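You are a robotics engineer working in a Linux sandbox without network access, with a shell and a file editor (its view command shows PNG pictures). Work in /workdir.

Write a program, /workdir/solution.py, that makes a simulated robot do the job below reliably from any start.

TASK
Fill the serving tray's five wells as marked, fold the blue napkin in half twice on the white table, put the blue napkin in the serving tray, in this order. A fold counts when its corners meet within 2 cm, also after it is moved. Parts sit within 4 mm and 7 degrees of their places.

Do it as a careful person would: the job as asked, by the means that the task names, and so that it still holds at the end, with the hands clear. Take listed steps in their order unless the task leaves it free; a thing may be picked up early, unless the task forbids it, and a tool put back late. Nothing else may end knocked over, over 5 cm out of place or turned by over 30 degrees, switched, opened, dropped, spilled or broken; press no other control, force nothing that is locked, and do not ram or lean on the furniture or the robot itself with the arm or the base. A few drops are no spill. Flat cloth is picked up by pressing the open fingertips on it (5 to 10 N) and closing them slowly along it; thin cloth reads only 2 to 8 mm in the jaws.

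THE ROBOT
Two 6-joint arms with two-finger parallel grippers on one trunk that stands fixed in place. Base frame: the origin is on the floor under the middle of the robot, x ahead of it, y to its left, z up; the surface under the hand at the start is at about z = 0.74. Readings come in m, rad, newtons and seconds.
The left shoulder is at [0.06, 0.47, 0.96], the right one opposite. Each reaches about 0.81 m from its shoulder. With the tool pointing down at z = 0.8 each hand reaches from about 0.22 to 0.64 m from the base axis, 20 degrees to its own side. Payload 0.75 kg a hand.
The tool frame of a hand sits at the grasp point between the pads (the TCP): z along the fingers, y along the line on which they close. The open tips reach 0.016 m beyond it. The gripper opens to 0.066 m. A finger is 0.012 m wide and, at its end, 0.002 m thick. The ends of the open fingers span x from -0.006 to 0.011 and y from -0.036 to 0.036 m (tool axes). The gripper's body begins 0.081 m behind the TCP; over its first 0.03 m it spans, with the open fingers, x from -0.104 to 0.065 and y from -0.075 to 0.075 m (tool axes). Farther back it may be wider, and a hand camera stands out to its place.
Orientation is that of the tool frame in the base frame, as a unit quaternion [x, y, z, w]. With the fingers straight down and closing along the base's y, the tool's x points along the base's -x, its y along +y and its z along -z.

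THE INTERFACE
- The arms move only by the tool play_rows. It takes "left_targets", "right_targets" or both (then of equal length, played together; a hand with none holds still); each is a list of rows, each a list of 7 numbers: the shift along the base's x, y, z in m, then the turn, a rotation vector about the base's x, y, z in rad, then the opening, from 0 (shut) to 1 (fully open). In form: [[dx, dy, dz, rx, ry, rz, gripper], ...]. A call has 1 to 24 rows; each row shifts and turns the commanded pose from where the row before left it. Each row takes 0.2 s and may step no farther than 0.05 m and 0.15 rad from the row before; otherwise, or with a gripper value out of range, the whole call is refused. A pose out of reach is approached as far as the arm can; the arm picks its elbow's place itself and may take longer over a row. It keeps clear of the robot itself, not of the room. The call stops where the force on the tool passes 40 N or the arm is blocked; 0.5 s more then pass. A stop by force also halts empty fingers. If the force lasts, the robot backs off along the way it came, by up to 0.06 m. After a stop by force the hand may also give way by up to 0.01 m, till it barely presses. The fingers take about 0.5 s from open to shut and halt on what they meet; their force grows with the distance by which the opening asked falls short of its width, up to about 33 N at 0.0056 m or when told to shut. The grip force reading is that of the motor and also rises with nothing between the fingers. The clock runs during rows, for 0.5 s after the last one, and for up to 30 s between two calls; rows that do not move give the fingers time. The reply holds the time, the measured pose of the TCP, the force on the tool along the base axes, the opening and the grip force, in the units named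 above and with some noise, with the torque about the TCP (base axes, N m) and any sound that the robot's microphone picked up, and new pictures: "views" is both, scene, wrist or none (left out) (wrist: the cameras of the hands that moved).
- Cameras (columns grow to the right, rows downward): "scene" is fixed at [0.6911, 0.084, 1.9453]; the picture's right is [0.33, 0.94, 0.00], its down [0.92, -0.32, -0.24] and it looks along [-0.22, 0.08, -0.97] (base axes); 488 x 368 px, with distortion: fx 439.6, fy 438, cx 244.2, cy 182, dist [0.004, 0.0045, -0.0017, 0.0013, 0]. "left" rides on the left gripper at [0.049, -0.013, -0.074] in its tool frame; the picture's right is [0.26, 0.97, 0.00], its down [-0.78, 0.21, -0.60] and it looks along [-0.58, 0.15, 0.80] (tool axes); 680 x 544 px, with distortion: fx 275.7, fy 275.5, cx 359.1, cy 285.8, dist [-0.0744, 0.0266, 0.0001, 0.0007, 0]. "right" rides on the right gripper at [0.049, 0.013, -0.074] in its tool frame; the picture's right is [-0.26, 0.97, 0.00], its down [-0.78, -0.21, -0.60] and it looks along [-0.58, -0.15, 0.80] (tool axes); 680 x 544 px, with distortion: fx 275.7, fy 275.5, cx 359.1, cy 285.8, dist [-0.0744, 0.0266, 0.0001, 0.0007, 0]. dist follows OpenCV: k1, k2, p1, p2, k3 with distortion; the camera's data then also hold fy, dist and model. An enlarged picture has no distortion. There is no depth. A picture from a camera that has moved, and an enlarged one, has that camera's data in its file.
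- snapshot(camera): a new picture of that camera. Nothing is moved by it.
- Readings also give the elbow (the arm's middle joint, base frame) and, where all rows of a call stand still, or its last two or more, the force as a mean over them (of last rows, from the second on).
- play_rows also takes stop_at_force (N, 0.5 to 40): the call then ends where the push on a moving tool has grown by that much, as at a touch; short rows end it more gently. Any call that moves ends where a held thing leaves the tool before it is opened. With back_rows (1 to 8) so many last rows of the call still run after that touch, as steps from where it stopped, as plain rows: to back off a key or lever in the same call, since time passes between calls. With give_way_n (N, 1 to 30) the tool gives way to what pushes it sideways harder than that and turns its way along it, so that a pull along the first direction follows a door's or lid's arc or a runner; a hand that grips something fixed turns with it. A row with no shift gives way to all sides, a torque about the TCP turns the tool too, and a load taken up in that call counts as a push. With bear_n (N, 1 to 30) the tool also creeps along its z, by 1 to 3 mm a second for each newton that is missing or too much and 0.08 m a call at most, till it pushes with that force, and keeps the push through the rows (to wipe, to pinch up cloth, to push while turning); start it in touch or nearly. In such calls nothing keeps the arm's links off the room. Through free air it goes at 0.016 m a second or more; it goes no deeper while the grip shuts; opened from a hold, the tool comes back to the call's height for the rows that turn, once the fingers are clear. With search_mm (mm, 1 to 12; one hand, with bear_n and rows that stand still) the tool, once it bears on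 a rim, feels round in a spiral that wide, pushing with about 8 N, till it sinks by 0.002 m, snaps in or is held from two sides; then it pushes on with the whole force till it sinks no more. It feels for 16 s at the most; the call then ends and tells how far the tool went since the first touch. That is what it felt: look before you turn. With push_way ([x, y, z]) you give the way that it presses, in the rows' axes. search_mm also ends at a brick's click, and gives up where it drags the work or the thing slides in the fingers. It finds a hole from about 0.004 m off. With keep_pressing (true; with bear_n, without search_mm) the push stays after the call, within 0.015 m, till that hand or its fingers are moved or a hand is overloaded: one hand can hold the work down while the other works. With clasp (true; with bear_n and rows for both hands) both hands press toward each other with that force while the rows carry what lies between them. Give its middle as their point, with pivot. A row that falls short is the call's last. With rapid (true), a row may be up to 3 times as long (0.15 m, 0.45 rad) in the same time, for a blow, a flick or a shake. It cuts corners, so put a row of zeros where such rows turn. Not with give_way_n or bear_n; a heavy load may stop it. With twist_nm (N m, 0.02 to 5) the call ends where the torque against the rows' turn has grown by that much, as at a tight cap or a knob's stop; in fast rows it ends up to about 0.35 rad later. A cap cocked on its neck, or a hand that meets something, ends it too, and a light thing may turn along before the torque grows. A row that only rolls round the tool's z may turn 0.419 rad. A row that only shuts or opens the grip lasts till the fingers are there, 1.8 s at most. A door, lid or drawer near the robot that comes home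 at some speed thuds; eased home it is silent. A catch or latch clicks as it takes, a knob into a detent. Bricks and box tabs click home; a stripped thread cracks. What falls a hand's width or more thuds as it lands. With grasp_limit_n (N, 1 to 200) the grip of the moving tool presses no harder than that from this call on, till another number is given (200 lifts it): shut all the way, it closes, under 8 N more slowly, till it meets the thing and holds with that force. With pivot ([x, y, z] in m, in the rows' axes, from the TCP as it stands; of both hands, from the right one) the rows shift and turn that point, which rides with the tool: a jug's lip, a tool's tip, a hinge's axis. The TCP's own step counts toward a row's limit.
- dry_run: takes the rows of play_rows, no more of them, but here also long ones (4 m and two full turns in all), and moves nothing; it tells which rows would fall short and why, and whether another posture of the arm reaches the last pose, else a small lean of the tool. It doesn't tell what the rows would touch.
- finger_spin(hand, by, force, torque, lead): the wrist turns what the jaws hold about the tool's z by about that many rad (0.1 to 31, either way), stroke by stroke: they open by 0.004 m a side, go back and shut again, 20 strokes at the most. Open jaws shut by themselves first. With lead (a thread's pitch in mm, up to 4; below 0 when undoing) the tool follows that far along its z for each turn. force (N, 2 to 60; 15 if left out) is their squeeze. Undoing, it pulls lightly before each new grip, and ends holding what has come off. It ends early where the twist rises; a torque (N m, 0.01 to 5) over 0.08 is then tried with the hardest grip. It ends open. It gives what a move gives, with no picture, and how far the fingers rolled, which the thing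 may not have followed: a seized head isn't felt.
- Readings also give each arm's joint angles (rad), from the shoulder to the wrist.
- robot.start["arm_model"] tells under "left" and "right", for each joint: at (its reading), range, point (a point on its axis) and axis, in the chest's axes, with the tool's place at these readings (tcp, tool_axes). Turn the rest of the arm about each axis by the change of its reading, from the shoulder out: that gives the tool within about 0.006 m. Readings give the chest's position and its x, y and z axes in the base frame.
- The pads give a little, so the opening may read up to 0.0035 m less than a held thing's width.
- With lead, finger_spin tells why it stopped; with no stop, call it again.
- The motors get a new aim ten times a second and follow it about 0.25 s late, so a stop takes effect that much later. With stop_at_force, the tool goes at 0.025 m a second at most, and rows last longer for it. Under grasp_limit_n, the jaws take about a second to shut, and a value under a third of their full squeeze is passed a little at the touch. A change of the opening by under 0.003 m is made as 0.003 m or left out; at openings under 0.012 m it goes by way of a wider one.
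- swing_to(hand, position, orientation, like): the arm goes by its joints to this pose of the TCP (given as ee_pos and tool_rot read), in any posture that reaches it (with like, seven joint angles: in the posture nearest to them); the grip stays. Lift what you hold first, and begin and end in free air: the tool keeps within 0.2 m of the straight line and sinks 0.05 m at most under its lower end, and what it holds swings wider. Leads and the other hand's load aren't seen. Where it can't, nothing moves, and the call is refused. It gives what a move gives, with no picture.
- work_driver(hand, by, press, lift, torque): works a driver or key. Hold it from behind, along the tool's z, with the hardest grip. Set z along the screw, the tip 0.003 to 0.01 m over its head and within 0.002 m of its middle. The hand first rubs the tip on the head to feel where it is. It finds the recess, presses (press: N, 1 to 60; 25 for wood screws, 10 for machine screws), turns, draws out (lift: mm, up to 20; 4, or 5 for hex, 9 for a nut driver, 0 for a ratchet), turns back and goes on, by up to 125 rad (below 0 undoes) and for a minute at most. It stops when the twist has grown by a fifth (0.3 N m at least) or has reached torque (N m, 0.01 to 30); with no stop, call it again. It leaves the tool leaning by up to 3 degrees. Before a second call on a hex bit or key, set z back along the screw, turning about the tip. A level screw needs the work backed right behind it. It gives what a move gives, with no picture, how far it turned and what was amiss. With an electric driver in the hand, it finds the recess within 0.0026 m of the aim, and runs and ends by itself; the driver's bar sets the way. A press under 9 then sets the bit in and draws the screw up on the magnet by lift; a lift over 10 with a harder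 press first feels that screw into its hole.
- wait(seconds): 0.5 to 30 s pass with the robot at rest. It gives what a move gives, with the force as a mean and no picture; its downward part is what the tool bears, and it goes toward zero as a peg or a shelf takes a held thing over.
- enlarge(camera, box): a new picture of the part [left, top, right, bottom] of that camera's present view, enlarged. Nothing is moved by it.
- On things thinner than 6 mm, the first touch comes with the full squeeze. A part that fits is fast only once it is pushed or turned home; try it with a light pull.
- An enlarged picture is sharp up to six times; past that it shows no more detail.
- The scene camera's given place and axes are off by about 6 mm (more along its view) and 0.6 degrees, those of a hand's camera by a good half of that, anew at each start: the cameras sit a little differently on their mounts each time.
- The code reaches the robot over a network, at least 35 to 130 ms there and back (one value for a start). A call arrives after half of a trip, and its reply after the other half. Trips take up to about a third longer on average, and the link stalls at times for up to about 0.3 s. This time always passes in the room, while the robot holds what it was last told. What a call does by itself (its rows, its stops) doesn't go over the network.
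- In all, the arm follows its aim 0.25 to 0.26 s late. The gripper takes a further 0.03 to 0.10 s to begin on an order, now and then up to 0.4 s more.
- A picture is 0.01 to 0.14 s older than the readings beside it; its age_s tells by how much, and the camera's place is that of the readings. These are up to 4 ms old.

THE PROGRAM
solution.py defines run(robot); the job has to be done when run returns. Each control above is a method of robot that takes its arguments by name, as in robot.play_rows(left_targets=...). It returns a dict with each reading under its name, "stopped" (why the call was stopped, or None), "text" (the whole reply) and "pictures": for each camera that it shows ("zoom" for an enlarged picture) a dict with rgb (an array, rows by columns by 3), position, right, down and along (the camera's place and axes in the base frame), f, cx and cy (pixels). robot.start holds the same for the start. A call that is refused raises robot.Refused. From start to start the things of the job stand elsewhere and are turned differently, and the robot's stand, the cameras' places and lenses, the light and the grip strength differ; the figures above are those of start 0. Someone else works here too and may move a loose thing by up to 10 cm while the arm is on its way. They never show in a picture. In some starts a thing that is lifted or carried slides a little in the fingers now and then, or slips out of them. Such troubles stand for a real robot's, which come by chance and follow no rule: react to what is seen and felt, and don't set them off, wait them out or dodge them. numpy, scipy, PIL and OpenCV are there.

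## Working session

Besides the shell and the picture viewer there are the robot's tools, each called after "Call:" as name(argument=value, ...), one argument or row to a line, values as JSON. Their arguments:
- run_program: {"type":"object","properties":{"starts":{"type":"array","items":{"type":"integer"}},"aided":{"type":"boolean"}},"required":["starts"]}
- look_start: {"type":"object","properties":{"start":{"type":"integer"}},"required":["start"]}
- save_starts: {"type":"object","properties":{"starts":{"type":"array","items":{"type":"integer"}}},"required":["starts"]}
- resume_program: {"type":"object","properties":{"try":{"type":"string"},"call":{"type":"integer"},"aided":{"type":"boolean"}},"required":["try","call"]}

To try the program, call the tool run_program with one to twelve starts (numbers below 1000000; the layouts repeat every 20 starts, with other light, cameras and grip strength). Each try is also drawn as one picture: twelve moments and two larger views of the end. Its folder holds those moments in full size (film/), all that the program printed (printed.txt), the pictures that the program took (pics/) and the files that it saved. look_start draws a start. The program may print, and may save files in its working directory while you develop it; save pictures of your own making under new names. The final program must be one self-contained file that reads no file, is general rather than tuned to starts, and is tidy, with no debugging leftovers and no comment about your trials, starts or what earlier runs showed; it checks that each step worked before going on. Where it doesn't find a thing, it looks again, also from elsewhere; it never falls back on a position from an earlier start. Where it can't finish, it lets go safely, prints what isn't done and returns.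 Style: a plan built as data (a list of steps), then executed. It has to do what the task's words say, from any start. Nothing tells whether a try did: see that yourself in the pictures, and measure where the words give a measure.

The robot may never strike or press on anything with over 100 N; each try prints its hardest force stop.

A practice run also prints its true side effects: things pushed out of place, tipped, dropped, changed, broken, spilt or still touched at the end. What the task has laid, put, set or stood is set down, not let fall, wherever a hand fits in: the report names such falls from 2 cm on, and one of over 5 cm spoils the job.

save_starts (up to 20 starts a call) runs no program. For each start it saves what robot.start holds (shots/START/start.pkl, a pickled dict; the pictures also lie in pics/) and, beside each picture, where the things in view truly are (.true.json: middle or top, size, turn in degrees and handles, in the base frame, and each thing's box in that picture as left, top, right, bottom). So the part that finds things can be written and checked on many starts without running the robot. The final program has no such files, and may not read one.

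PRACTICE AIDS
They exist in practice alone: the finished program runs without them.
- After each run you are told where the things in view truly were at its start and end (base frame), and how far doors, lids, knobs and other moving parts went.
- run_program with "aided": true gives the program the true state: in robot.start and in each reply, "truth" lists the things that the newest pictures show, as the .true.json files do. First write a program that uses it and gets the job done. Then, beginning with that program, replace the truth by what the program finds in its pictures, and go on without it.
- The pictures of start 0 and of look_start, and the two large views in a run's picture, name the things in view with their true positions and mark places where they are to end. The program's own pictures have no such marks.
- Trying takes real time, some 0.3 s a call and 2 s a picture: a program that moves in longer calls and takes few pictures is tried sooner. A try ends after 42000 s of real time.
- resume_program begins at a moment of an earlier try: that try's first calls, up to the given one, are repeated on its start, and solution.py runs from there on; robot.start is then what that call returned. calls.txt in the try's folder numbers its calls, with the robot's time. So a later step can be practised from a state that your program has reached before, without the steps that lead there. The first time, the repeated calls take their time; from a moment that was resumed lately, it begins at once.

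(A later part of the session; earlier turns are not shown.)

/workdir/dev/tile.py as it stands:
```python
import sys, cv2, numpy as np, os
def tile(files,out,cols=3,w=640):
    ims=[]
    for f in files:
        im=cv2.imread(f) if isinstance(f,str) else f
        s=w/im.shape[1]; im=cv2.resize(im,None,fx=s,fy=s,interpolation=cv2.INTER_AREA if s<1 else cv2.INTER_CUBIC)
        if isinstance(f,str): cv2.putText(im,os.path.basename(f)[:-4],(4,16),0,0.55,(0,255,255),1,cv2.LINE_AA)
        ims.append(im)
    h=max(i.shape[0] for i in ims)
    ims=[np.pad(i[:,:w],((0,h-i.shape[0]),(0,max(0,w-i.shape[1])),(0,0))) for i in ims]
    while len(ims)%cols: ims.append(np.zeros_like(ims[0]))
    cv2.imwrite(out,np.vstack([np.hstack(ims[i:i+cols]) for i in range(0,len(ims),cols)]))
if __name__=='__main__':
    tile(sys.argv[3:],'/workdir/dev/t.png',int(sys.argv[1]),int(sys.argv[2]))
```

```bash
cd /workdir && cat src/c_cloth_see.py src/z_dev.py dev/pic.py dev/offl.py dev/util.py; cat dev/layouts.txt | head -30
```

```text
# ---------------------------------------------------------------- seeing the napkin

CLOTH_Z = TABLE_Z + 0.0015
CHECK_LOOK = (0.85, 0.52, 0.17, 0.25)
CHECK_PITCH, STRIPE, CHECKS = 0.0603, 0.0133, 6
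HALF_SIDE = CHECKS * CHECK_PITCH / 2
WORK_AREA = ((0.16, -0.42), (0.86, 0.62))


class Map:
    """A picture redrawn as seen from straight above, on a level plane; rows run along x and columns along y."""

    def __init__(self, view, low, high, height, cell=0.001):
        self.low, self.cell, self.height = np.array(low[:2], float), cell, height
        axes = [np.arange(a, b, cell) for a, b in zip(low[:2], high[:2])]
        self.points = grid(*axes, [height]).reshape(len(axes[0]), len(axes[1]), 3)
        pixels = view.project(self.points)
        self.seen = view.sees(pixels, 0)
        self.rgb = view.colour(pixels, 0.5) * self.seen[..., None]
        bright = self.rgb[self.seen] if self.seen.any() else np.ones((1, 3))
        self.white = np.median(bright[bright.min(1) >= np.percentile(bright.min(1), 85)], 0)
        self.shade = self.rgb / np.maximum(self.white, 1)

    def place(self, columns_rows):
        cells = np.asarray(columns_rows, float).reshape(-1, 2)[:, ::-1]
        return np.c_[self.low + cells * self.cell, np.full(len(cells), self.height)]

    def cells(self, points):
        return ((np.asarray(points)[..., :2] - self.low) / self.cell)[..., ::-1]

    def blueness(self):
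        red, _, blue = np.moveaxis(self.shade, -1, 0)
        return (blue - red) / (blue + red + 0.1)


def check_edges(plan):
    """The outlines of the napkin's dark squares."""
    dark = plan.blueness() > 0.27
    red = cv2.GaussianBlur(plan.shade[..., 0], (0, 0), 0.8)
    slope = np.stack(np.gradient(cv2.GaussianBlur(red, (0, 0), 1.2))[::-1], -1)
    edges = Edges()
    for outline in cv2.findContours(dark.astype(np.uint8), cv2.RETR_LIST, cv2.CHAIN_APPROX_NONE)[0]:
        if cv2.contourArea(outline) * plan.cell ** 2 < 4e-4:
            continue
        cells = outline[::8, 0].astype(np.float32)
        outward = unit(sample(slope, cells))
        offsets = np.arange(-4, 4.1, 0.25)
        rise = np.maximum(np.gradient(sample(red, cells[:, None] + outward[:, None] * offsets[:, None]), axis=1), 0)
        weights = np.maximum(rise - 0.5 * rise.max(1, keepdims=True), 0) + 1e-9
        cells = cells + outward * ((weights * offsets).sum(1) / weights.sum(1))[:, None]
        across = np.c_[outward[:, ::-1], np.zeros(len(cells))]
        edges += Edges(plan.place(cells), np.cross(UP, across), [CHECK_LOOK] * len(cells))[rise.sum(1) > 0.2]
    return edges


def flat(point, yaw):
    """A frame on the table."""
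    return pose([point[0], point[1], TABLE_Z], turn(UP * yaw))


def rigid_fit(points, places):
    """The level shift and turn that take the points closest to the places."""
    a, b = points - points.mean(0), places - places.mean(0)
    rotation = turn(UP * np.arctan2(np.cross(a, b)[:, 2].sum(), (a * b)[:, :2].sum()))
    return pose(places.mean(0) - rotation @ points.mean(0), rotation)


class Cloth:
    """What a picture shows of the napkin: its outline, the middles of its whole dark squares, and their edges."""

    def __init__(self, view, height=CLOTH_Z, area=WORK_AREA):
        self.plan = plan = Map(view, *area, height)
        self.blue = blue = cv2.GaussianBlur(plan.blueness(), (0, 0), 1.0) * (plan.shade[..., 2] > 0.3)
        cloth = cv2.morphologyEx((blue > 0.045).astype(np.uint8), cv2.MORPH_CLOSE, np.ones((5, 5)))
        labels, count = ndimage.label(cv2.morphologyEx(cloth, cv2.MORPH_OPEN, np.ones((3, 3))))
        darks = ndimage.sum(blue > 0.27, labels, np.arange(count + 1))
        if darks[1:].max(initial=0) * plan.cell ** 2 < 0.003:
            raise Trouble("the napkin is not in sight")
        mask = ndimage.binary_fill_holes(labels == 1 + darks[1:].argmax())
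        self.outline = plan.place(cv2.findContours(mask.astype(np.uint8), cv2.RETR_EXTERNAL, cv2.CHAIN_APPROX_NONE)[0][0])
        self.share = mask.sum() * plan.cell ** 2 / (2 * HALF_SIDE) ** 2
        self.edges = check_edges(plan)
        red = cv2.GaussianBlur(plan.shade[..., 0], (0, 0), 0.8)
        dark = mask & (red < (np.median(red[mask & (blue > 0.27)]) + np.median(red[mask & (blue < 0.2)])) / 2)
        dark = cv2.morphologyEx(dark.astype(np.uint8), cv2.MORPH_OPEN, np.ones((7, 7)))
        _, _, stats, middles = cv2.connectedComponentsWithStats(dark)
        sizes = stats[:, cv2.CC_STAT_AREA] * (plan.cell / (CHECK_PITCH - STRIPE)) ** 2
        self.squares = plan.place(middles[(sizes > 0.8) & (sizes < 1.25)])

    def box(self):
        """The frame of the smallest rectangle round the outline, turned by 45 degrees at most, and its sides."""
        corners = cv2.boxPoints(cv2.minAreaRect(self.outline[:, :2].astype(np.float32)))
        frame = flat(corners.mean(0), wrap(4 * heading(corners[1] - corners[0])) / 4)
        return frame, np.ptp(apply(inverse(frame), self.outline), axis=0)[:2]

    def blueness_at(self, points):
        return sample(self.blue, self.plan.cells(points))


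class Weave:
    """The napkin's own shape, taken while it lies open: where its threads run, in a frame at its middle."""

    def __init__(self, cloth):
        frame, _ = cloth.box()
        if len(cloth.squares) < 30:
            raise Trouble("the napkin is not seen lying open")
        local = apply(inverse(frame), cloth.squares)[:, :2]
        index = np.round((local - (local.min(0) + local.max(0)) / 2) / CHECK_PITCH - 0.5) + 0.5
        self.threads = np.c_[index * CHECK_PITCH, np.zeros(len(index))]
        for axis, way in enumerate(np.eye(3)[:2]):
            beyond = [cloth.squares[index[:, axis] * side > 2] + side * CHECK_PITCH / 2 * frame[:3, axis] for side in (-1, 1)]
            low, high = (np.median(cloth.blueness_at(points)) for points in beyond)
            self.threads += np.sign(low - high) * STRIPE / 2 * way
        self.frame = rigid_fit(self.threads, cloth.squares)
        self.squares = apply(inverse(self.frame), cloth.squares)
        nearness = self.nearness(self.threads)
        self.weights = np.linalg.solve(nearness + 0.01 * np.eye(len(nearness)), self.squares - self.threads)

    def nearness(self, threads):
        distances = np.linalg.norm(np.reshape(threads, (-1, 1, 3)) - self.threads, axis=2)
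        return np.exp(-0.5 * (distances / 0.08) ** 2)

    def at(self, along, across):
        """Where the point that far from the middle, counted along the threads, lies in the napkin's frame."""
        threads = np.stack(np.broadcast_arrays(along, across, 0.0), -1)
        return threads + (self.nearness(threads) @ self.weights).reshape(threads.shape)

    def top_layer(self, cloth, guess, uppermost):
        """The napkin's frame as it lies for the part that is uppermost (a test on thread places), from a guess."""
        own = self.squares[uppermost(self.threads)]
        for reach in (0.029, 0.015, 0.006):
            distances = np.linalg.norm(apply(guess, own)[:, None] - cloth.squares, axis=2)
            matched = distances.min(1, initial=1) < reach
            if matched.sum() < max(2, len(own) / 2):
                raise Trouble("the napkin's top layer does not lie flat")
            guess = rigid_fit(own[matched], cloth.squares[distances.argmin(1)[matched]])
        return guess


# ---- development aids
import time, os, pickle
np.set_printoptions(precision=1, suppress=True, linewidth=200)
T0 = time.time()
CALLS = [0]
TRUTH = {}
LOG = open("log.txt", "w") if "runs" in os.getcwd() else None
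def say(*a): print(*a, file=LOG, flush=True)
def note(*a): say("   ", *a)
def trace(body, reply, plans):
    odd = [l for l in reply["text"].split("\n") if not l.startswith(("left_", "right_", "chest", "t:")) and "joints allow" not in l]
    o = f'[{CALLS[0]}] t={reply["t"]:.1f} ({time.time()-T0:.0f})'
    for arm in plans: o += f' | {arm.name[0]} {1e3*arm.tool[:3,3]} F{arm.force} T{100*arm.torque} w{1e3*arm.width:.1f}'
    say(o, *odd, reply["stopped"] or "")
class Spy:
    def __init__(s, robot):
        s._r = robot; s.start = robot.start; s.Refused = robot.Refused; s.log = [("start", {}, robot.start)]; s._see(robot.start)
    def _see(s, r):
        seen = set()
        for t in r.get("truth") or []:
            if t["name"] not in seen: TRUTH[t["name"]] = t; seen.add(t["name"])
    def __getattr__(s, name):
        def call(**k):
            r = getattr(s._r, name)(**k); CALLS[0] += 1; s._see(r); s.log.append((name, k, r)); return r
        return call
def nap(tag=""):
    t = TRUTH.get("blue napkin")
    if t is None: return
    c = np.array(t["own_corners"]); d = lambda i, j: round(1e3 * np.linalg.norm(c[i] - c[j]))
    say("    NAPKIN", tag, (1e3 * c).round().astype(int).tolist(), t["top_z"], t["lies_open"], "d03 d12 d01 d23 d02 d13", d(0, 3), d(1, 2), d(0, 1), d(2, 3), d(0, 2), d(1, 3)); return c
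def start_number():
    import re
    return int(re.search(r"start(\d+)", os.getcwd()).group(1))
"""usage: pic.py COLS WIDTH run:starts:kind:indices ...   e.g. 007:3,4:zoom:-1"""
import sys, glob, os, cv2; sys.path.insert(0,'/workdir/dev')
from tile import tile
if os.path.exists('/workdir/dev/t.png'): os.remove('/workdir/dev/t.png')
ims=[]
for a in sys.argv[3:]:
    run,starts,kinds,idx=a.split(':')
    for s in starts.split(','):
      for kind in kinds.split(','):
        d=glob.glob(f'/workdir/runs/{run}_start{s}*')
        d=[x for x in d if x.endswith(f'start{s}')] or d
        fs=sorted(glob.glob(d[0]+f'/pics/*_{kind}.png'))
        for i in (range(len(fs)) if idx=='all' else map(int,idx.split(','))):
            if not -len(fs)<=i<len(fs): continue
            im=cv2.imread(fs[i]); im=cv2.LUT(im,((__import__('numpy').arange(256)/255)**0.8*255).astype('uint8')); cv2.putText(im,f's{s} {os.path.basename(fs[i])[:-4]}',(4,24),0,0.8*im.shape[1]/680,(0,255,255),2,cv2.LINE_AA); ims.append(im)
tile(ims,'/workdir/dev/t.png',int(sys.argv[1]),int(sys.argv[2]))
"""offline harness: loads src + extras, builds arms from a saved start"""
import sys, glob, types, pickle
sys.path.insert(0,'/workdir/dev')
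def load(*extra):
    m=types.ModuleType('S'); 
    for f in sorted(glob.glob('/workdir/src/[a-z]_*.py'))+list(extra): exec(compile(open(f).read(),f,'exec'),m.__dict__)
    return m
def start(s): return pickle.load(open(f'/workdir/shots/{s}/start.pkl','rb'))
import json, pickle, numpy as np, cv2
np.set_printoptions(precision=4,suppress=True,linewidth=200)
def loadpic(path):
    path=path[:-4] if path.endswith('.png') else path
    p=json.load(open(path+'.json'))
    for k in ('position','right','down','along','dist'):
        if k in p: p[k]=np.array(p[k],float)
    p['rgb']=cv2.imread(path+'.png')[:,:,::-1].copy()
    return p
def start(s): return pickle.load(open(f'/workdir/shots/{s}/start.pkl','rb'))
def truth(s):
    T={}
    for t in json.load(open(f'/workdir/shots/{s}/pics/000_scene.true.json'))['things']: T.setdefault(t['name'],t)
    return T
def proj(p,X):
    X=np.asarray(X,float); d=X-p['position']
    z=d@p['along']; x=d@p['right']/z; y=d@p['down']/z
    if 'dist' in p:
        k1,k2,p1,p2,k3=p['dist']; r=x*x+y*y; g=1+r*(k1+r*(k2+r*k3))
        x,y=x*g+2*p1*x*y+p2*(r+2*x*x), y*g+p1*(r+2*y*y)+2*p2*x*y
    return np.stack([p['f']*x+p['cx'],p.get('fy',p['f'])*y+p['cy']],-1)
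def ortho(p,c,yaw,z,xr,yr,res):
    a=np.radians(yaw); u=np.arange(xr[0],xr[1],res); v=np.arange(yr[1],yr[0],-res)
    U,V=np.meshgrid(u,v)
    X=np.stack([c[0]+U*np.cos(a)-V*np.sin(a),c[1]+U*np.sin(a)+V*np.cos(a),U*0+z],-1)
    m=proj(p,X).astype(np.float32)
    return cv2.remap(p['rgb'],m[...,0],m[...,1],cv2.INTER_CUBIC)
def scatter(x,y,c=None,title='',w=320,h=300):
    im=np.full((h,w,3),255,np.uint8);x=np.array(x);y=np.array(y)
    fx=lambda v:int(30+(v-x.min())/(np.ptp(x)+1e-12)*(w-40));fy=lambda v:int(h-25-(v-y.min())/(np.ptp(y)+1e-12)*(h-50))
    cv2.line(im,(fx(0),0),(fx(0),h),(200,200,200));cv2.line(im,(0,fy(0)),(w,fy(0)),(200,200,200))
    pal=[(255,0,0),(0,0,255),(0,160,0),(200,0,200),(0,160,200),(100,100,100),(0,0,0)]
    for i in range(len(x)): cv2.circle(im,(fx(x[i]),fy(y[i])),2,pal[int(c[i])%7] if c is not None else pal[0],-1)
    cv2.putText(im,f'{title} y[{y.min():.3g},{y.max():.3g}]',(2,12),0,0.42,(0,0,0));cv2.putText(im,f'x[{x.min():.3g},{x.max():.3g}]',(2,h-5),0,0.42,(0,0,0))
    return im
== 0 [0.342, 0.2883, 0.9901] [0.3507, 0.0002, 0.9515] [0.6911 0.084  1.9453] [-0.0001, -0.0001, 0.9601]
   serving tray [0.568, 0.34, 0.756] [0.3, 0.33, 0.032] 86.0
   juice glass [0.585, 0.424, 0.786] [0.056, 0.055, 0.08] 86.0
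   green dip pot [0.676, 0.372, 0.769] [0.05, 0.049, 0.046] 86.0
   yellow butter pot [0.668, 0.272, 0.767] [0.043, 0.042, 0.042] 86.0
   white salt shaker [0.571, 0.245, 0.773] [0.027, 0.027, 0.055] 86.0
   black pepper shaker [0.578, 0.329, 0.773] [0.027, 0.027, 0.055] 86.0
   blue napkin [[0.261, 0.169], [0.259, -0.194], [0.62, -0.203], [0.622, 0.161]]
   white table [0.52, 0.13, 0.74] [0.9, 0.61] -90.0
   serving tray [0.61, 0.337, 0.746] [0.282, 0.23] 86.0
== 1 [0.3359, 0.3741, 1.0646] [0.3499, 0.0191, 0.9498] [ 0.3015 -0.1402  1.9244] [0.0001, 0.0001, 0.9601]
   serving tray [0.503, 0.396, 0.756] [0.3, 0.33, 0.032] -98.0
   juice glass [0.481, 0.313, 0.786] [0.056, 0.055, 0.08] -98.0
   green dip pot [0.393, 0.371, 0.769] [0.05, 0.049, 0.046] -98.0
   yellow butter pot [0.407, 0.47, 0.767] [0.043, 0.042, 0.042] -98.0
   white salt shaker [0.506, 0.492, 0.773] [0.027, 0.027, 0.055] -98.0
   black pepper shaker [0.494, 0.407, 0.773] [0.027, 0.027, 0.055] -98.0
   blue napkin [[0.329, 0.131], [0.28, -0.227], [0.633, -0.286], [0.685, 0.074]]
   white table [0.52, 0.13, 0.74] [0.9, 0.61] -90.0
   serving tray [0.462, 0.402, 0.746] [0.282, 0.23] -98.0
== 2 [0.3782, 0.4308, 1.0434] [0.286, 0.0175, 0.9517] [0.5134 0.2635 1.963 ] [0.0001, 0.0001, 0.9598]
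   serving tray [0.565, 0.343, 0.756] [0.3, 0.33, 0.032] -88.0
   juice glass [0.557, 0.258, 0.786] [0.056, 0.055, 0.08] -88.0
   green dip pot [0.461, 0.3, 0.769] [0.05, 0.049, 0.046] -88.0
   yellow butter pot [0.458, 0.4, 0.767] [0.043, 0.042, 0.042] -88.0
   white salt shaker [0.552, 0.438, 0.773] [0.027, 0.027, 0.055] -88.0
   black pepper shaker [0.554, 0.353, 0.773] [0.027, 0.027, 0.055] -88.0
   blue napkin [[0.27, 0.125], [0.247, -0.237], [0.606, -0.266], [0.628, 0.096]]
   white table [0.52, 0.13, 0.74] [0.9, 0.61] -90.0
   serving tray [0.523, 0.342, 0.746] [0.282, 0.23] -88.0
```

```bash
cd /workdir && for s in 1 3 4 5 7 8 9 10 11 18; do echo "== $s"; grep -E "VARIANT|NAPKIN (fold1|hanging|half|over|laid|opened|fold2|moved)|PINCH|WORST|target|arrived" runs/015_start$s/log.txt | cut -c1-230 | sed 's/d03 d12 d01 d23 d02 d13/D/' | tail -n +3 | head -24; done
```

```text
== 1
    NAPKIN laid [[480, 135, 741], [552, -220, 741], [556, -231, 741], [486, 125, 742]] 0.767 0.52 D 12 12 362 363 374 351
    NAPKIN fold1 [[480, 135, 741], [552, -220, 741], [556, -231, 741], [486, 125, 742]] 0.755 0.54 D 12 12 362 363 374 351
PINCH2 2 9 0.0 True right 2 1.6
    NAPKIN hanging [[317, 81, 1092], [316, 64, 754], [315, 91, 759], [317, 87, 1093]] 1.119 0.08 D 6 27 338 334 333 340
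    NAPKIN half laid [[536, 75, 897], [322, 71, 741], [331, 105, 741], [536, 82, 897]] 0.92 0.31 D 7 35 265 259 259 265
    NAPKIN over [[411, 83, 829], [322, 70, 741], [331, 104, 741], [411, 90, 830]] 0.848 0.27 D 7 35 126 120 121 127
    target [321.3  96.2 740. ] nominal [318.2  91.4 740. ] tools [410.3  73.2 848.2] [401.4 -79.8 853. ]
    arrived left [0.2 1.8 6.3] [-0.5 -0.5  0.4]
    arrived right [-1.  -1.   0.6] [ 0.6 -0.2 -0.2]
    NAPKIN laid [[360, 90, 756], [321, 71, 741], [330, 104, 741], [360, 97, 756]] 0.774 0.28 D 7 34 46 34 36 49
    NAPKIN opened [[334, 84, 748], [321, 72, 741], [330, 105, 741], [340, 88, 742]] 0.762 0.28 D 9 34 19 20 22 25
    NAPKIN fold2 [[334, 84, 747], [321, 72, 741], [330, 105, 741], [340, 87, 742]] 0.762 0.28 D 8 34 19 21 22 24
WORST fold2 34 [[3, -3], [-10, -15], [-1, 18], [9, 0]]
PINCH4 2 9 0.0 False
    NAPKIN opened [[317, 82, 748], [314, 70, 741], [325, 100, 741], [329, 79, 742]] 0.761 0.27 D 14 32 14 21 21 18
    NAPKIN fold2 [[317, 82, 748], [314, 70, 741], [325, 100, 741], [329, 79, 742]] 0.761 0.27 D 14 32 14 21 21 18
WORST fold2 32 [[-4, -1], [-7, -13], [4, 17], [8, -4]]
PINCH4 3 9 0.0 True
    NAPKIN hanging [[560, 56, 996], [564, 54, 988], [554, 59, 999], [578, 57, 1014]] 1.024 0.1 D 25 16 9 28 7 30
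    NAPKIN laid [[322, 57, 754], [338, 23, 744], [318, 58, 762], [345, 53, 762]] 0.778 0.22 D 25 44 39 27 9 36
    NAPKIN opened [[320, 54, 746], [339, 22, 746], [313, 61, 743], [339, 51, 760]] 0.772 0.23 D 24 47 37 33 10 32
    NAPKIN moved [[320, 54, 746], [339, 23, 745], [313, 62, 741], [338, 53, 758]] 0.772 0.23 D 22 47 36 32 12 33
WORST moved 47 [[-8, 6], [12, -25], [-14, 14], [10, 5]]
== 3
    NAPKIN laid [[490, 129, 741], [549, -230, 741], [550, -240, 741], [496, 118, 742]] 0.768 0.51 D 13 10 364 362 374 352
    NAPKIN fold1 [[490, 128, 741], [549, -231, 741], [550, -241, 741], [496, 117, 742]] 0.755 0.53 D 13 10 364 362 374 352
PINCH2 1 9 0.0 False right 4 0.0
    NAPKIN opened [[488, 120, 766], [552, -210, 741], [552, -221, 741], [489, 119, 767]] 0.767 0.52 D 2 11 337 347 348 336
    NAPKIN fold1 [[490, 138, 741], [552, -210, 741], [552, -221, 741], [495, 128, 741]] 0.754 0.53 D 11 11 353 354 364 343
PINCH2 2 9 0.0 True right 4 1.6
    NAPKIN hanging [[318, 71, 1096], [304, 54, 748], [343, 94, 762], [319, 72, 1096]] 1.118 0.08 D 1 58 349 336 336 349
    NAPKIN half laid [[538, 69, 897], [296, 55, 741], [353, 98, 741], [538, 70, 897]] 0.915 0.33 D 1 71 288 244 244 288
    NAPKIN over [[412, 75, 829], [304, 48, 741], [352, 98, 741], [412, 75, 830]] 0.846 0.28 D 1 69 142 110 109 143
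    target [301.3  89.4 740. ] nominal [318.1  88.8 740. ] tools [406.7  71.1 845. ] [399.  -70.8 850.1]
    arrived left [ 2.6 -1.  10.3] [-1.1 -0.7  0.6]
    arrived right [ 3.9  3.  12.9] [ 1.3 -0.8  0.1]
    NAPKIN laid [[347, 75, 763], [300, 55, 741], [350, 101, 741], [347, 76, 764]] 0.778 0.28 D 1 68 56 34 34 56
    NAPKIN opened [[326, 85, 741], [300, 56, 741], [351, 102, 741], [330, 88, 742]] 0.76 0.29 D 5 69 39 25 30 44
    NAPKIN fold2 [[326, 85, 741], [300, 56, 741], [351, 102, 741], [330, 88, 742]] 0.76 0.29 D 5 69 39 25 30 44
WORST fold2 69 [[-1, 2], [-27, -27], [24, 19], [3, 5]]
== 4
    NAPKIN laid [[479, 115, 741], [540, -242, 741], [544, -252, 741], [483, 107, 742]] 0.767 0.53 D 9 11 362 364 373 354
    NAPKIN fold1 [[479, 115, 741], [541, -242, 741], [544, -252, 741], [484, 107, 742]] 0.754 0.54 D 9 10 362 364 373 354
PINCH2 2 5 0.6 True right 2 1.7
    NAPKIN hanging [[329, 33, 993], [227, -61, 726], [281, 101, 766], [308, 66, 1112]] 1.112 0.13 D 125 175 301 349 242 414
    NAPKIN half laid [[510, 25, 785], [250, -131, 738], [307, 100, 741], [525, 66, 911]] 0.913 0.43 D 133 238 307 279 221 380
    NAPKIN over [[456, 23, 742], [250, -129, 739], [307, 100, 741], [400, 70, 845]] 0.845 0.37 D 126 236 256 143 168 271
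    target [262.5 109.8 740. ] nominal [318.2  92.3 740. ] tools [406.2  70.7 848.2] [402.4 -80.6 852.3]
    arrived left [ 1.5 -1.9 12.1] [-1.  -0.8  0.4]
    arrived right [ 3.1  1.2 11.4] [ 1.  -0.4 -1. ]
    NAPKIN laid [[404, 41, 742], [249, -132, 738], [302, 100, 741], [296, 90, 777]] 0.796 0.33 D 124 238 232 38 118 230
    NAPKIN opened [[404, 41, 742], [250, -132, 738], [302, 100, 741], [271, 98, 741]] 0.796 0.36 D 145 238 232 31 118 231
    NAPKIN fold2 [[404, 41, 742], [250, -132, 738], [302, 100, 741], [271, 98, 741]] 0.796 0.36 D 145 238 232 31 118 231
WORST fold2 238 [[97, 14], [-57, -159], [-5, 73], [-36, 71]]
== 5
    NAPKIN laid [[480, 109, 741], [541, -249, 741], [547, -255, 742], [482, 102, 742]] 0.767 0.52 D 7 9 363 363 370 356
    NAPKIN fold1 [[479, 110, 741], [541, -248, 741], [547, -254, 742], [481, 102, 742]] 0.755 0.53 D 8 9 363 362 370 355
PINCH2 3 9 0.6 False right 2 0.0
    NAPKIN opened [[478, 109, 741], [555, -222, 741], [564, -220, 741], [468, 112, 754]] 0.76 0.49 D 17 9 340 346 340 345
    NAPKIN fold1 [[475, 114, 741], [555, -222, 741], [564, -220, 741], [470, 115, 751]] 0.756 0.5 D 11 9 345 348 346 348
PINCH2 1 9 0.6 True right 2 1.5
    NAPKIN hanging [[303, 27, 1095], [335, 65, 760], [341, 84, 768], [306, 31, 1103]] 1.116 0.07 D 9 21 339 341 334 346
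    NAPKIN half laid [[524, 23, 901], [370, 75, 741], [377, 99, 741], [525, 29, 909]] 0.921 0.25 D 10 25 228 235 230 233
    NAPKIN over [[397, 31, 831], [372, 75, 741], [380, 98, 741], [400, 35, 840]] 0.853 0.22 D 10 24 103 119 113 110
    target [377.8 113.1 740. ] nominal [318.   85.3 740. ] tools [405.6  50.2 845.7] [400.  -74.4 851.1]
    arrived left [ 1.2 -1.6  1.4] [ 0.  -0.1  0.4]
    arrived right [4.2 2.6 3.2] [ 0.6 -0.6  0. ]
    NAPKIN laid [[407, 61, 755], [374, 75, 741], [381, 98, 741], [411, 66, 764]] 0.778 0.23 D 11 24 38 50 47 44
    NAPKIN opened [[375, 86, 743], [366, 82, 740], [373, 107, 741], [380, 89, 741]] 0.783 0.23 D 6 26 10 19 21 16
    NAPKIN fold2 [[373, 89, 744], [365, 84, 741], [372, 109, 741], [378, 92, 741]] 0.784 0.24 D 7 26 10 18 20 15
WORST fold2 26 [[1, -4], [-7, -10], [0, 16], [6, -2]]
PINCH4 1 9 0.6 False
    NAPKIN opened [[370, 70, 750], [340, 98, 741], [357, 118, 745], [379, 75, 768]] 0.784 0.24 D 21 27 42 53 50 53
    NAPKIN fold2 [[353, 98, 751], [340, 98, 741], [356, 118, 741], [361, 100, 749]] 0.784 0.25 D 8 26 16 20 23 23
WORST fold2 26 [[0, -6], [-12, -6], [4, 14], [8, -4]]
PINCH4 2 9 0.6 False
    NAPKIN opened [[356, 100, 749], [344, 93, 740], [368, 118, 740], [365, 103, 747]] 0.784 0.25 D 10 35 17 17 23 24
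    NAPKIN fold2 [[357, 100, 749], [346, 94, 741], [367, 118, 741], [366, 103, 747]] 0.784 0.25 D 10 32 15 16 22 23
WORST fold2 32 [[-2, -4], [-13, -10], [8, 14], [7, -1]]
== 7
    NAPKIN laid [[489, 123, 741], [552, -236, 741], [557, -244, 741], [494, 114, 742]] 0.766 0.52 D 10 9 364 364 373 355
    NAPKIN fold1 [[489, 122, 741], [552, -236, 741], [557, -244, 741], [494, 114, 742]] 0.754 0.54 D 9 9 364 364 372 355
PINCH2 2 9 0.6 False right 4 0.0
    NAPKIN opened [[487, 118, 741], [556, -219, 741], [561, -225, 742], [498, 119, 764]] 0.766 0.52 D 26 8 344 350 351 344
    NAPKIN fold1 [[498, 121, 747], [556, -219, 741], [561, -225, 742], [499, 125, 747]] 0.756 0.52 D 4 8 345 355 352 349
PINCH2 3 9 0.6 False right 4 1.2
    NAPKIN opened [[498, 135, 755], [556, -209, 741], [566, -205, 741], [487, 129, 776]] 0.786 0.49 D 24 11 349 345 347 347
    NAPKIN fold1 [[494, 142, 746], [556, -209, 741], [566, -205, 741], [483, 144, 751]] 0.762 0.51 D 12 11 356 359 354 361
PINCH2 1 9 0.6 False right 4 0.0
    NAPKIN opened [[483, 125, 757], [557, -200, 741], [567, -196, 741], [481, 134, 755]] 0.766 0.51 D 9 11 334 341 332 343
== 8
    NAPKIN laid [[493, 116, 741], [553, -243, 741], [557, -250, 741], [495, 107, 742]] 0.765 0.53 D 9 8 364 362 372 355
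    NAPKIN fold1 [[493, 116, 741], [553, -242, 741], [558, -250, 741], [495, 108, 742]] 0.755 0.53 D 8 9 363 364 372 355
PINCH2 3 5 0.0 False right 2 0.0
    NAPKIN opened [[496, 123, 744], [560, -222, 741], [569, -221, 741], [489, 121, 746]] 0.756 0.51 D 8 9 351 351 352 350
    NAPKIN fold1 [[496, 123, 744], [560, -222, 741], [569, -221, 741], [489, 121, 746]] 0.756 0.51 D 8 9 351 351 352 350
PINCH2 1 5 0.0 False right 2 0.8
    NAPKIN opened [[475, 121, 774], [567, -203, 741], [576, -202, 741], [475, 121, 778]] 0.778 0.5 D 4 9 338 340 340 339
    NAPKIN fold1 [[488, 139, 741], [567, -203, 741], [576, -202, 741], [487, 140, 742]] 0.762 0.51 D 2 9 351 353 352 352
PINCH2 2 5 0.0 True right 2 1.6
    NAPKIN hanging [[320, 64, 1096], [327, 60, 761], [336, 97, 771], [319, 57, 1101]] 1.121 0.06 D 9 39 335 333 327 340
    NAPKIN half laid [[541, 62, 899], [358, 80, 740], [379, 107, 741], [540, 56, 905]] 0.926 0.32 D 9 34 243 235 231 247
    NAPKIN over [[415, 69, 829], [358, 80, 740], [379, 108, 741], [415, 62, 835]] 0.853 0.26 D 9 35 106 111 103 112
    target [352.5 112.2 740. ] nominal [318.   86.7 740. ] tools [408.8  70.4 846.1] [399.2 -81.3 855.8]
    arrived left [ 1.8 -1.   7.8] [-0.4 -0.5  0.3]
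    arrived right [4.1 4.8 6.5] [ 1.  -0.9 -0.1]
    NAPKIN laid [[400, 95, 759], [358, 80, 740], [379, 108, 741], [399, 88, 765]] 0.785 0.26 D 9 35 48 37 31 49
    NAPKIN opened [[367, 101, 747], [358, 80, 740], [379, 107, 741], [366, 95, 754]] 0.767 0.26 D 9 34 24 22 15 22
    NAPKIN fold2 [[357, 107, 746], [358, 80, 740], [379, 107, 741], [364, 102, 749]] 0.765 0.27 D 9 34 28 18 23 25
WORST fold2 34 [[-8, 8], [-6, -19], [14, 8], [0, 3]]
PINCH4 2 5 0.0 False
    NAPKIN opened [[337, 111, 742], [352, 82, 741], [365, 112, 741], [342, 110, 761]] 0.765 0.26 D 20 33 33 31 28 36
    NAPKIN fold2 [[337, 111, 742], [352, 82, 741], [365, 112, 741], [339, 113, 755]] 0.765 0.26 D 13 33 33 30 28 36
WORST fold2 36 [[-11, 6], [4, -22], [17, 8], [-9, 8]]
PINCH4 3 5 0.0 False
== 9
    NAPKIN laid [[475, 123, 741], [550, -233, 741], [552, -242, 741], [480, 114, 742]] 0.769 0.52 D 10 9 364 363 373 354
    NAPKIN fold1 [[476, 123, 741], [551, -232, 741], [553, -242, 741], [481, 114, 742]] 0.755 0.54 D 10 10 363 363 373 353
PINCH2 1 9 0.0 False right 2 0.0
    NAPKIN opened [[472, 119, 774], [555, -209, 741], [556, -219, 741], [481, 110, 772]] 0.776 0.52 D 13 10 340 339 350 329
    NAPKIN fold1 [[483, 136, 741], [555, -209, 741], [556, -219, 741], [485, 129, 742]] 0.755 0.53 D 7 10 352 355 362 345
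PINCH2 2 9 0.0 True right 2 1.9
    NAPKIN hanging [[316, 67, 1096], [300, 93, 764], [295, 111, 776], [316, 62, 1109]] 1.12 0.06 D 14 22 333 337 324 347
    NAPKIN half laid [[536, 67, 899], [365, 96, 740], [373, 118, 741], [534, 64, 912]] 0.924 0.3 D 13 23 235 241 233 243
    NAPKIN over [[408, 73, 830], [366, 96, 740], [375, 117, 741], [408, 68, 842]] 0.854 0.24 D 13 23 102 117 105 114
    target [367.9 116.9 740. ] nominal [318.1  90.2 740. ] tools [407.9  72.2 847.3] [399.4 -85.2 850.3]
    arrived left [-0.9  0.3  1.9] [-0.3  0.1  0. ]
    arrived right [5.6 3.9 5.2] [ 0.4 -0.9 -0. ]
    NAPKIN laid [[405, 103, 753], [366, 95, 740], [373, 116, 741], [405, 99, 766]] 0.778 0.25 D 14 22 42 44 37 47
    NAPKIN opened [[395, 98, 771], [362, 99, 740], [370, 121, 740], [401, 94, 769]] 0.777 0.24 D 7 23 45 50 46 49
    NAPKIN fold2 [[415, 98, 771], [361, 100, 741], [369, 122, 741], [428, 95, 758]] 0.773 0.25 D 19 23 62 67 60 69
WORST fold2 69 [[22, -6], [-32, -4], [-24, 18], [35, -9]]
== 10
    NAPKIN laid [[493, 143, 741], [560, -214, 741], [561, -224, 741], [499, 134, 742]] 0.767 0.52 D 11 10 363 363 373 353
    NAPKIN fold1 [[493, 143, 741], [560, -214, 741], [561, -224, 741], [499, 134, 742]] 0.754 0.54 D 11 10 363 363 373 353
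PINCH2 2 5 0.0 False right 4 0.0
    NAPKIN opened [[492, 138, 750], [570, -187, 741], [576, -187, 742], [501, 131, 763]] 0.763 0.51 D 17 6 334 327 336 326
    NAPKIN fold1 [[488, 156, 751], [570, -187, 741], [576, -187, 742], [498, 149, 746]] 0.755 0.52 D 13 6 353 345 354 344
PINCH2 3 5 0.0 False right 4 0.0
    NAPKIN opened [[490, 151, 766], [574, -171, 741], [580, -171, 742], [487, 150, 766]] 0.775 0.49 D 3 6 334 335 335 334
    NAPKIN fold1 [[482, 165, 759], [574, -171, 741], [580, -171, 742], [487, 163, 757]] 0.759 0.51 D 6 6 349 347 350 346
PINCH2 1 5 0.0 False right 4 0.0
    NAPKIN opened [[480, 161, 778], [577, -153, 741], [582, -155, 742], [491, 153, 779]] 0.784 0.5 D 14 5 331 323 334 320
== 11
    NAPKIN laid [[481, 104, 741], [543, -254, 741], [544, -263, 741], [486, 95, 742]] 0.769 0.52 D 10 9 363 363 372 354
    NAPKIN fold1 [[480, 104, 741], [543, -254, 741], [544, -264, 741], [485, 94, 742]] 0.754 0.54 D 11 10 364 363 374 353
PINCH2 3 9 0.0 False right 4 0.0
    NAPKIN opened [[499, 93, 741], [547, -232, 741], [552, -232, 742], [491, 90, 763]] 0.771 0.49 D 24 5 329 328 329 328
    NAPKIN fold1 [[499, 93, 741], [547, -232, 741], [552, -232, 742], [491, 90, 763]] 0.771 0.49 D 24 5 329 328 329 328
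PINCH2 1 9 0.0 False right 4 0.0
    NAPKIN opened [[511, 75, 776], [547, -221, 741], [552, -222, 742], [497, 76, 778]] 0.779 0.48 D 14 5 300 305 302 303
    NAPKIN fold1 [[515, 96, 768], [547, -221, 741], [552, -222, 742], [505, 90, 765]] 0.77 0.49 D 12 5 320 316 321 315
PINCH2 2 9 0.0 False right 4 0.0
    NAPKIN opened [[514, 117, 776], [539, -215, 741], [542, -219, 742], [530, 81, 754]] 0.776 0.49 D 45 5 335 300 339 296
== 18
    NAPKIN laid [[472, 124, 741], [538, -234, 741], [539, -244, 741], [475, 114, 742]] 0.771 0.52 D 10 10 364 364 374 354
    NAPKIN fold1 [[472, 124, 741], [538, -234, 741], [539, -244, 741], [475, 114, 742]] 0.755 0.54 D 10 10 364 364 374 354
PINCH2 1 5 0.0 False right 4 0.0
    NAPKIN opened [[475, 114, 758], [540, -211, 741], [540, -222, 741], [474, 114, 765]] 0.772 0.52 D 7 11 332 343 343 333
    NAPKIN fold1 [[477, 141, 744], [540, -211, 741], [540, -222, 741], [482, 129, 742]] 0.755 0.53 D 13 11 358 356 368 345
PINCH2 2 5 0.0 True right 4 1.8
    NAPKIN hanging [[306, 74, 1099], [315, 59, 748], [325, 76, 750], [306, 76, 1099]] 1.116 0.06 D 2 20 351 350 350 352
    NAPKIN half laid [[524, 73, 902], [281, 60, 741], [296, 91, 741], [524, 74, 902]] 0.914 0.31 D 1 34 292 280 280 292
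    NAPKIN over [[397, 78, 835], [280, 59, 741], [294, 90, 741], [397, 79, 835]] 0.846 0.28 D 1 34 151 140 140 151
    target [293.8  86.1 740. ] nominal [318.2  90.9 740. ] tools [407.8  73.3 849.6] [399.  -72.7 851.8]
    arrived left [ 3.9 -0.9 12.3] [-1.1 -0.6  0.5]
    arrived right [ 2.  -0.3 11.6] [ 0.9 -0.7 -0.4]
    NAPKIN laid [[325, 73, 766], [280, 60, 741], [294, 91, 741], [325, 75, 765]] 0.777 0.26 D 2 34 53 42 44 53
    NAPKIN opened [[298, 84, 744], [280, 60, 741], [294, 91, 741], [307, 89, 742]] 0.775 0.27 D 10 34 30 13 9 40
    NAPKIN fold2 [[298, 84, 744], [280, 60, 741], [294, 91, 741], [307, 88, 742]] 0.776 0.27 D 10 34 30 13 9 39
WORST fold2 39 [[3, 3], [-15, -21], [-1, 10], [12, 7]]
PINCH4 1 5 0.0 False
    NAPKIN opened [[290, 99, 746], [275, 63, 741], [293, 91, 741], [298, 98, 748]] 0.774 0.27 D 8 33 39 11 10 42
    NAPKIN fold2 [[290, 100, 741], [275, 63, 741], [293, 91, 741], [296, 99, 742]] 0.774 0.27 D 6 33 40 9 9 42
WORST fold2 42 [[2, 12], [-14, -25], [4, 3], [8, 11]]
PINCH4 2 5 0.0 False
    NAPKIN opened [[289, 94, 764], [270, 63, 741], [287, 95, 741], [294, 105, 755]] 0.771 0.27 D 15 36 43 19 23 50
    NAPKIN fold2 [[286, 107, 757], [270, 63, 741], [287, 96, 741], [293, 112, 747]] 0.771 0.27 D 13 37 49 18 19 54
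WORST fold2 54 [[2, 12], [-14, -32], [3, 2], [9, 18]]
```

```bash
cd /workdir && ls runs/015_start1/pics | tr '\n' ' ' | cut -c1-1500; ls runs/015_start1; python3 dev/pic.py 4 400 015:1,3,5,8,9,18:zoom:2,3
```

```text
000_left.json 000_left.png 000_right.json 000_right.png 000_scene.json 000_scene.png 003_zoom.json 003_zoom.png 004_left.json 004_left.png 004_right.json 004_right.png 010_left.json 010_left.png 010_right.json 010_right.png 011_left.json 011_left.png 011_right.json 011_right.png 013_left.json 013_left.png 013_right.json 013_right.png 014_left.json 014_left.png 014_right.json 014_right.png 014_scene.json 014_scene.png 016_left.json 016_left.png 016_right.json 016_right.png 016_scene.json 016_scene.png 018_left.json 018_left.png 018_right.json 018_right.png 021_zoom.json 021_zoom.png 022_left.json 022_left.png 022_right.json 022_right.png 027_left.json 027_left.png 027_right.json 027_right.png 029_left.json 029_left.png 029_right.json 029_right.png 030_left.json 030_left.png 030_right.json 030_right.png 032_left.json 032_left.png 032_right.json 032_right.png 032_scene.json 032_scene.png 033_left.json 033_left.png 033_right.json 033_right.png 034_left.json 034_left.png 034_right.json 034_right.png 034_scene.json 034_scene.png 035_zoom.json 035_zoom.png 037_left.json 037_left.png 037_right.json 037_right.png 038_left.json 038_left.png 038_right.json 038_right.png 043_zoom.json 043_zoom.png 044_left.json 044_left.png 049_left.json 049_left.png 051_left.json 051_left.png 052_left.json 052_left.png 055_left.json 055_left.png 059_zoom.json 059_zoom.png 060_left.json 060_left.png 064_left.json 064_left.png 065_left.json 065_left.png 067_left.json 067_left.png 069_left.json 069_left.pn
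calls.txt
film
film.png
laid_left.pkl
laid_right.pkl
log.txt
over_left.pkl
over_right.pkl
over_scene.pkl
pics
printed.txt
solution.py
```

View /workdir/dev/t.png

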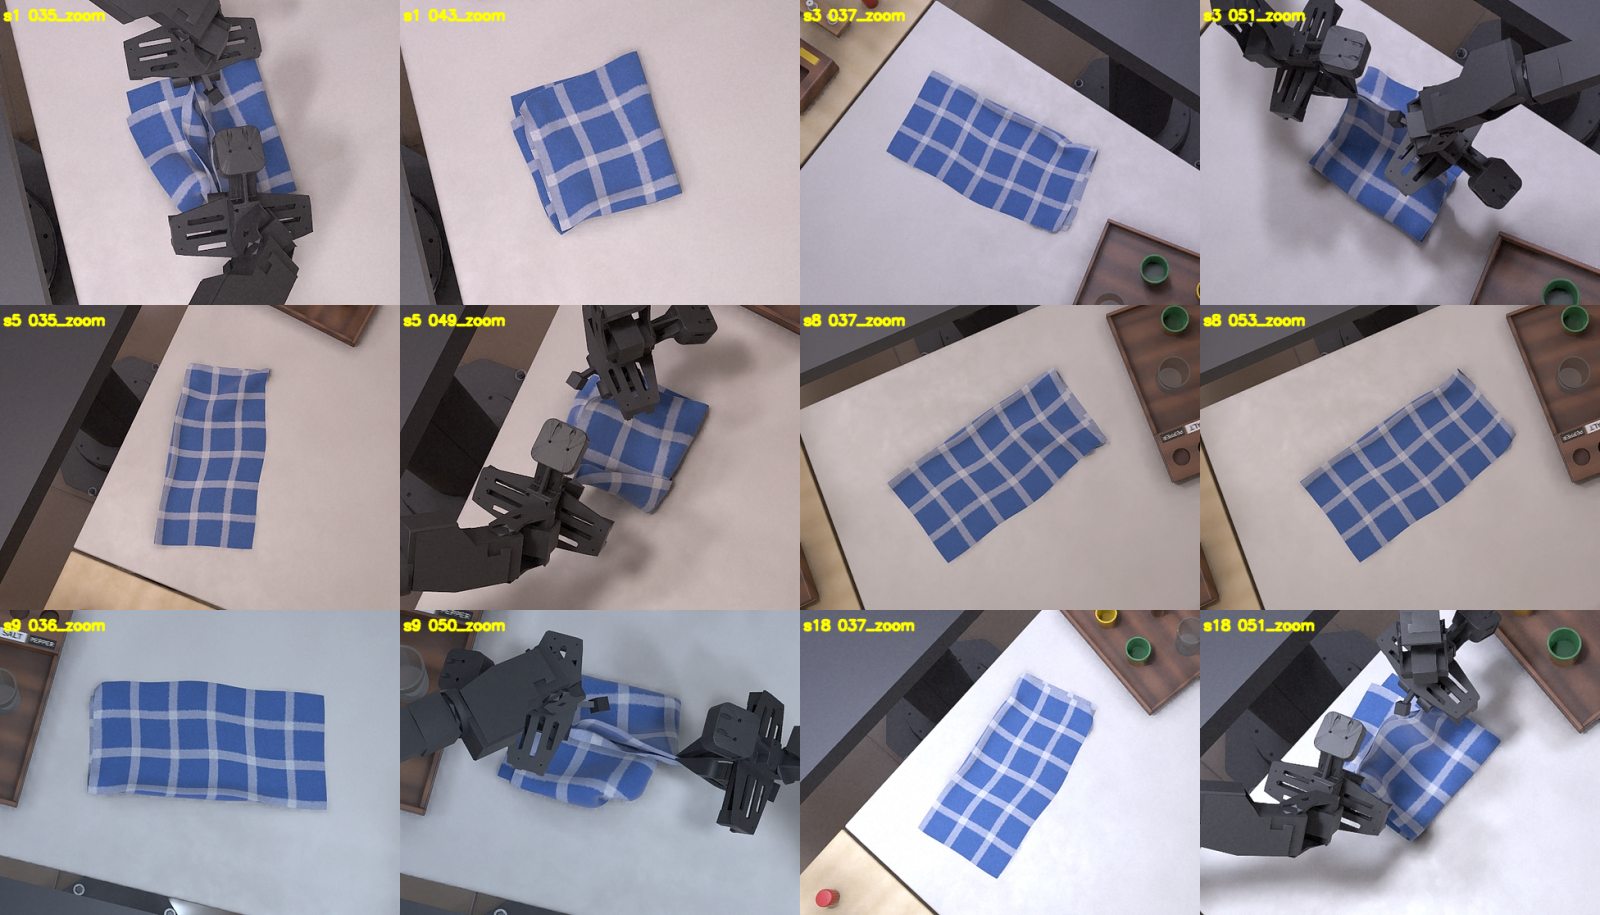

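```bash
cd /workdir && for s in 1 3 5 8 9 18; do ls runs/015_start$s/pics/*_zoom.png | xargs -n1 basename | tr '\n' ' '; echo; done; python3 dev/pic.py 4 400 015:1:zoom:3,4,5 015:3:zoom:4 015:5:zoom:4,5 015:8:zoom:5,6 015:9:zoom:4 015:18:zoom:4,5,6
```

```text
003_zoom.png 021_zoom.png 035_zoom.png 043_zoom.png 059_zoom.png 075_zoom.png 
003_zoom.png 021_zoom.png 037_zoom.png 051_zoom.png 058_zoom.png 
003_zoom.png 019_zoom.png 035_zoom.png 049_zoom.png 057_zoom.png 071_zoom.png 086_zoom.png 
003_zoom.png 021_zoom.png 037_zoom.png 053_zoom.png 066_zoom.png 073_zoom.png 087_zoom.png 102_zoom.png 118_zoom.png 
003_zoom.png 020_zoom.png 036_zoom.png 050_zoom.png 057_zoom.png 
003_zoom.png 021_zoom.png 037_zoom.png 051_zoom.png 059_zoom.png 073_zoom.png 088_zoom.png 
```

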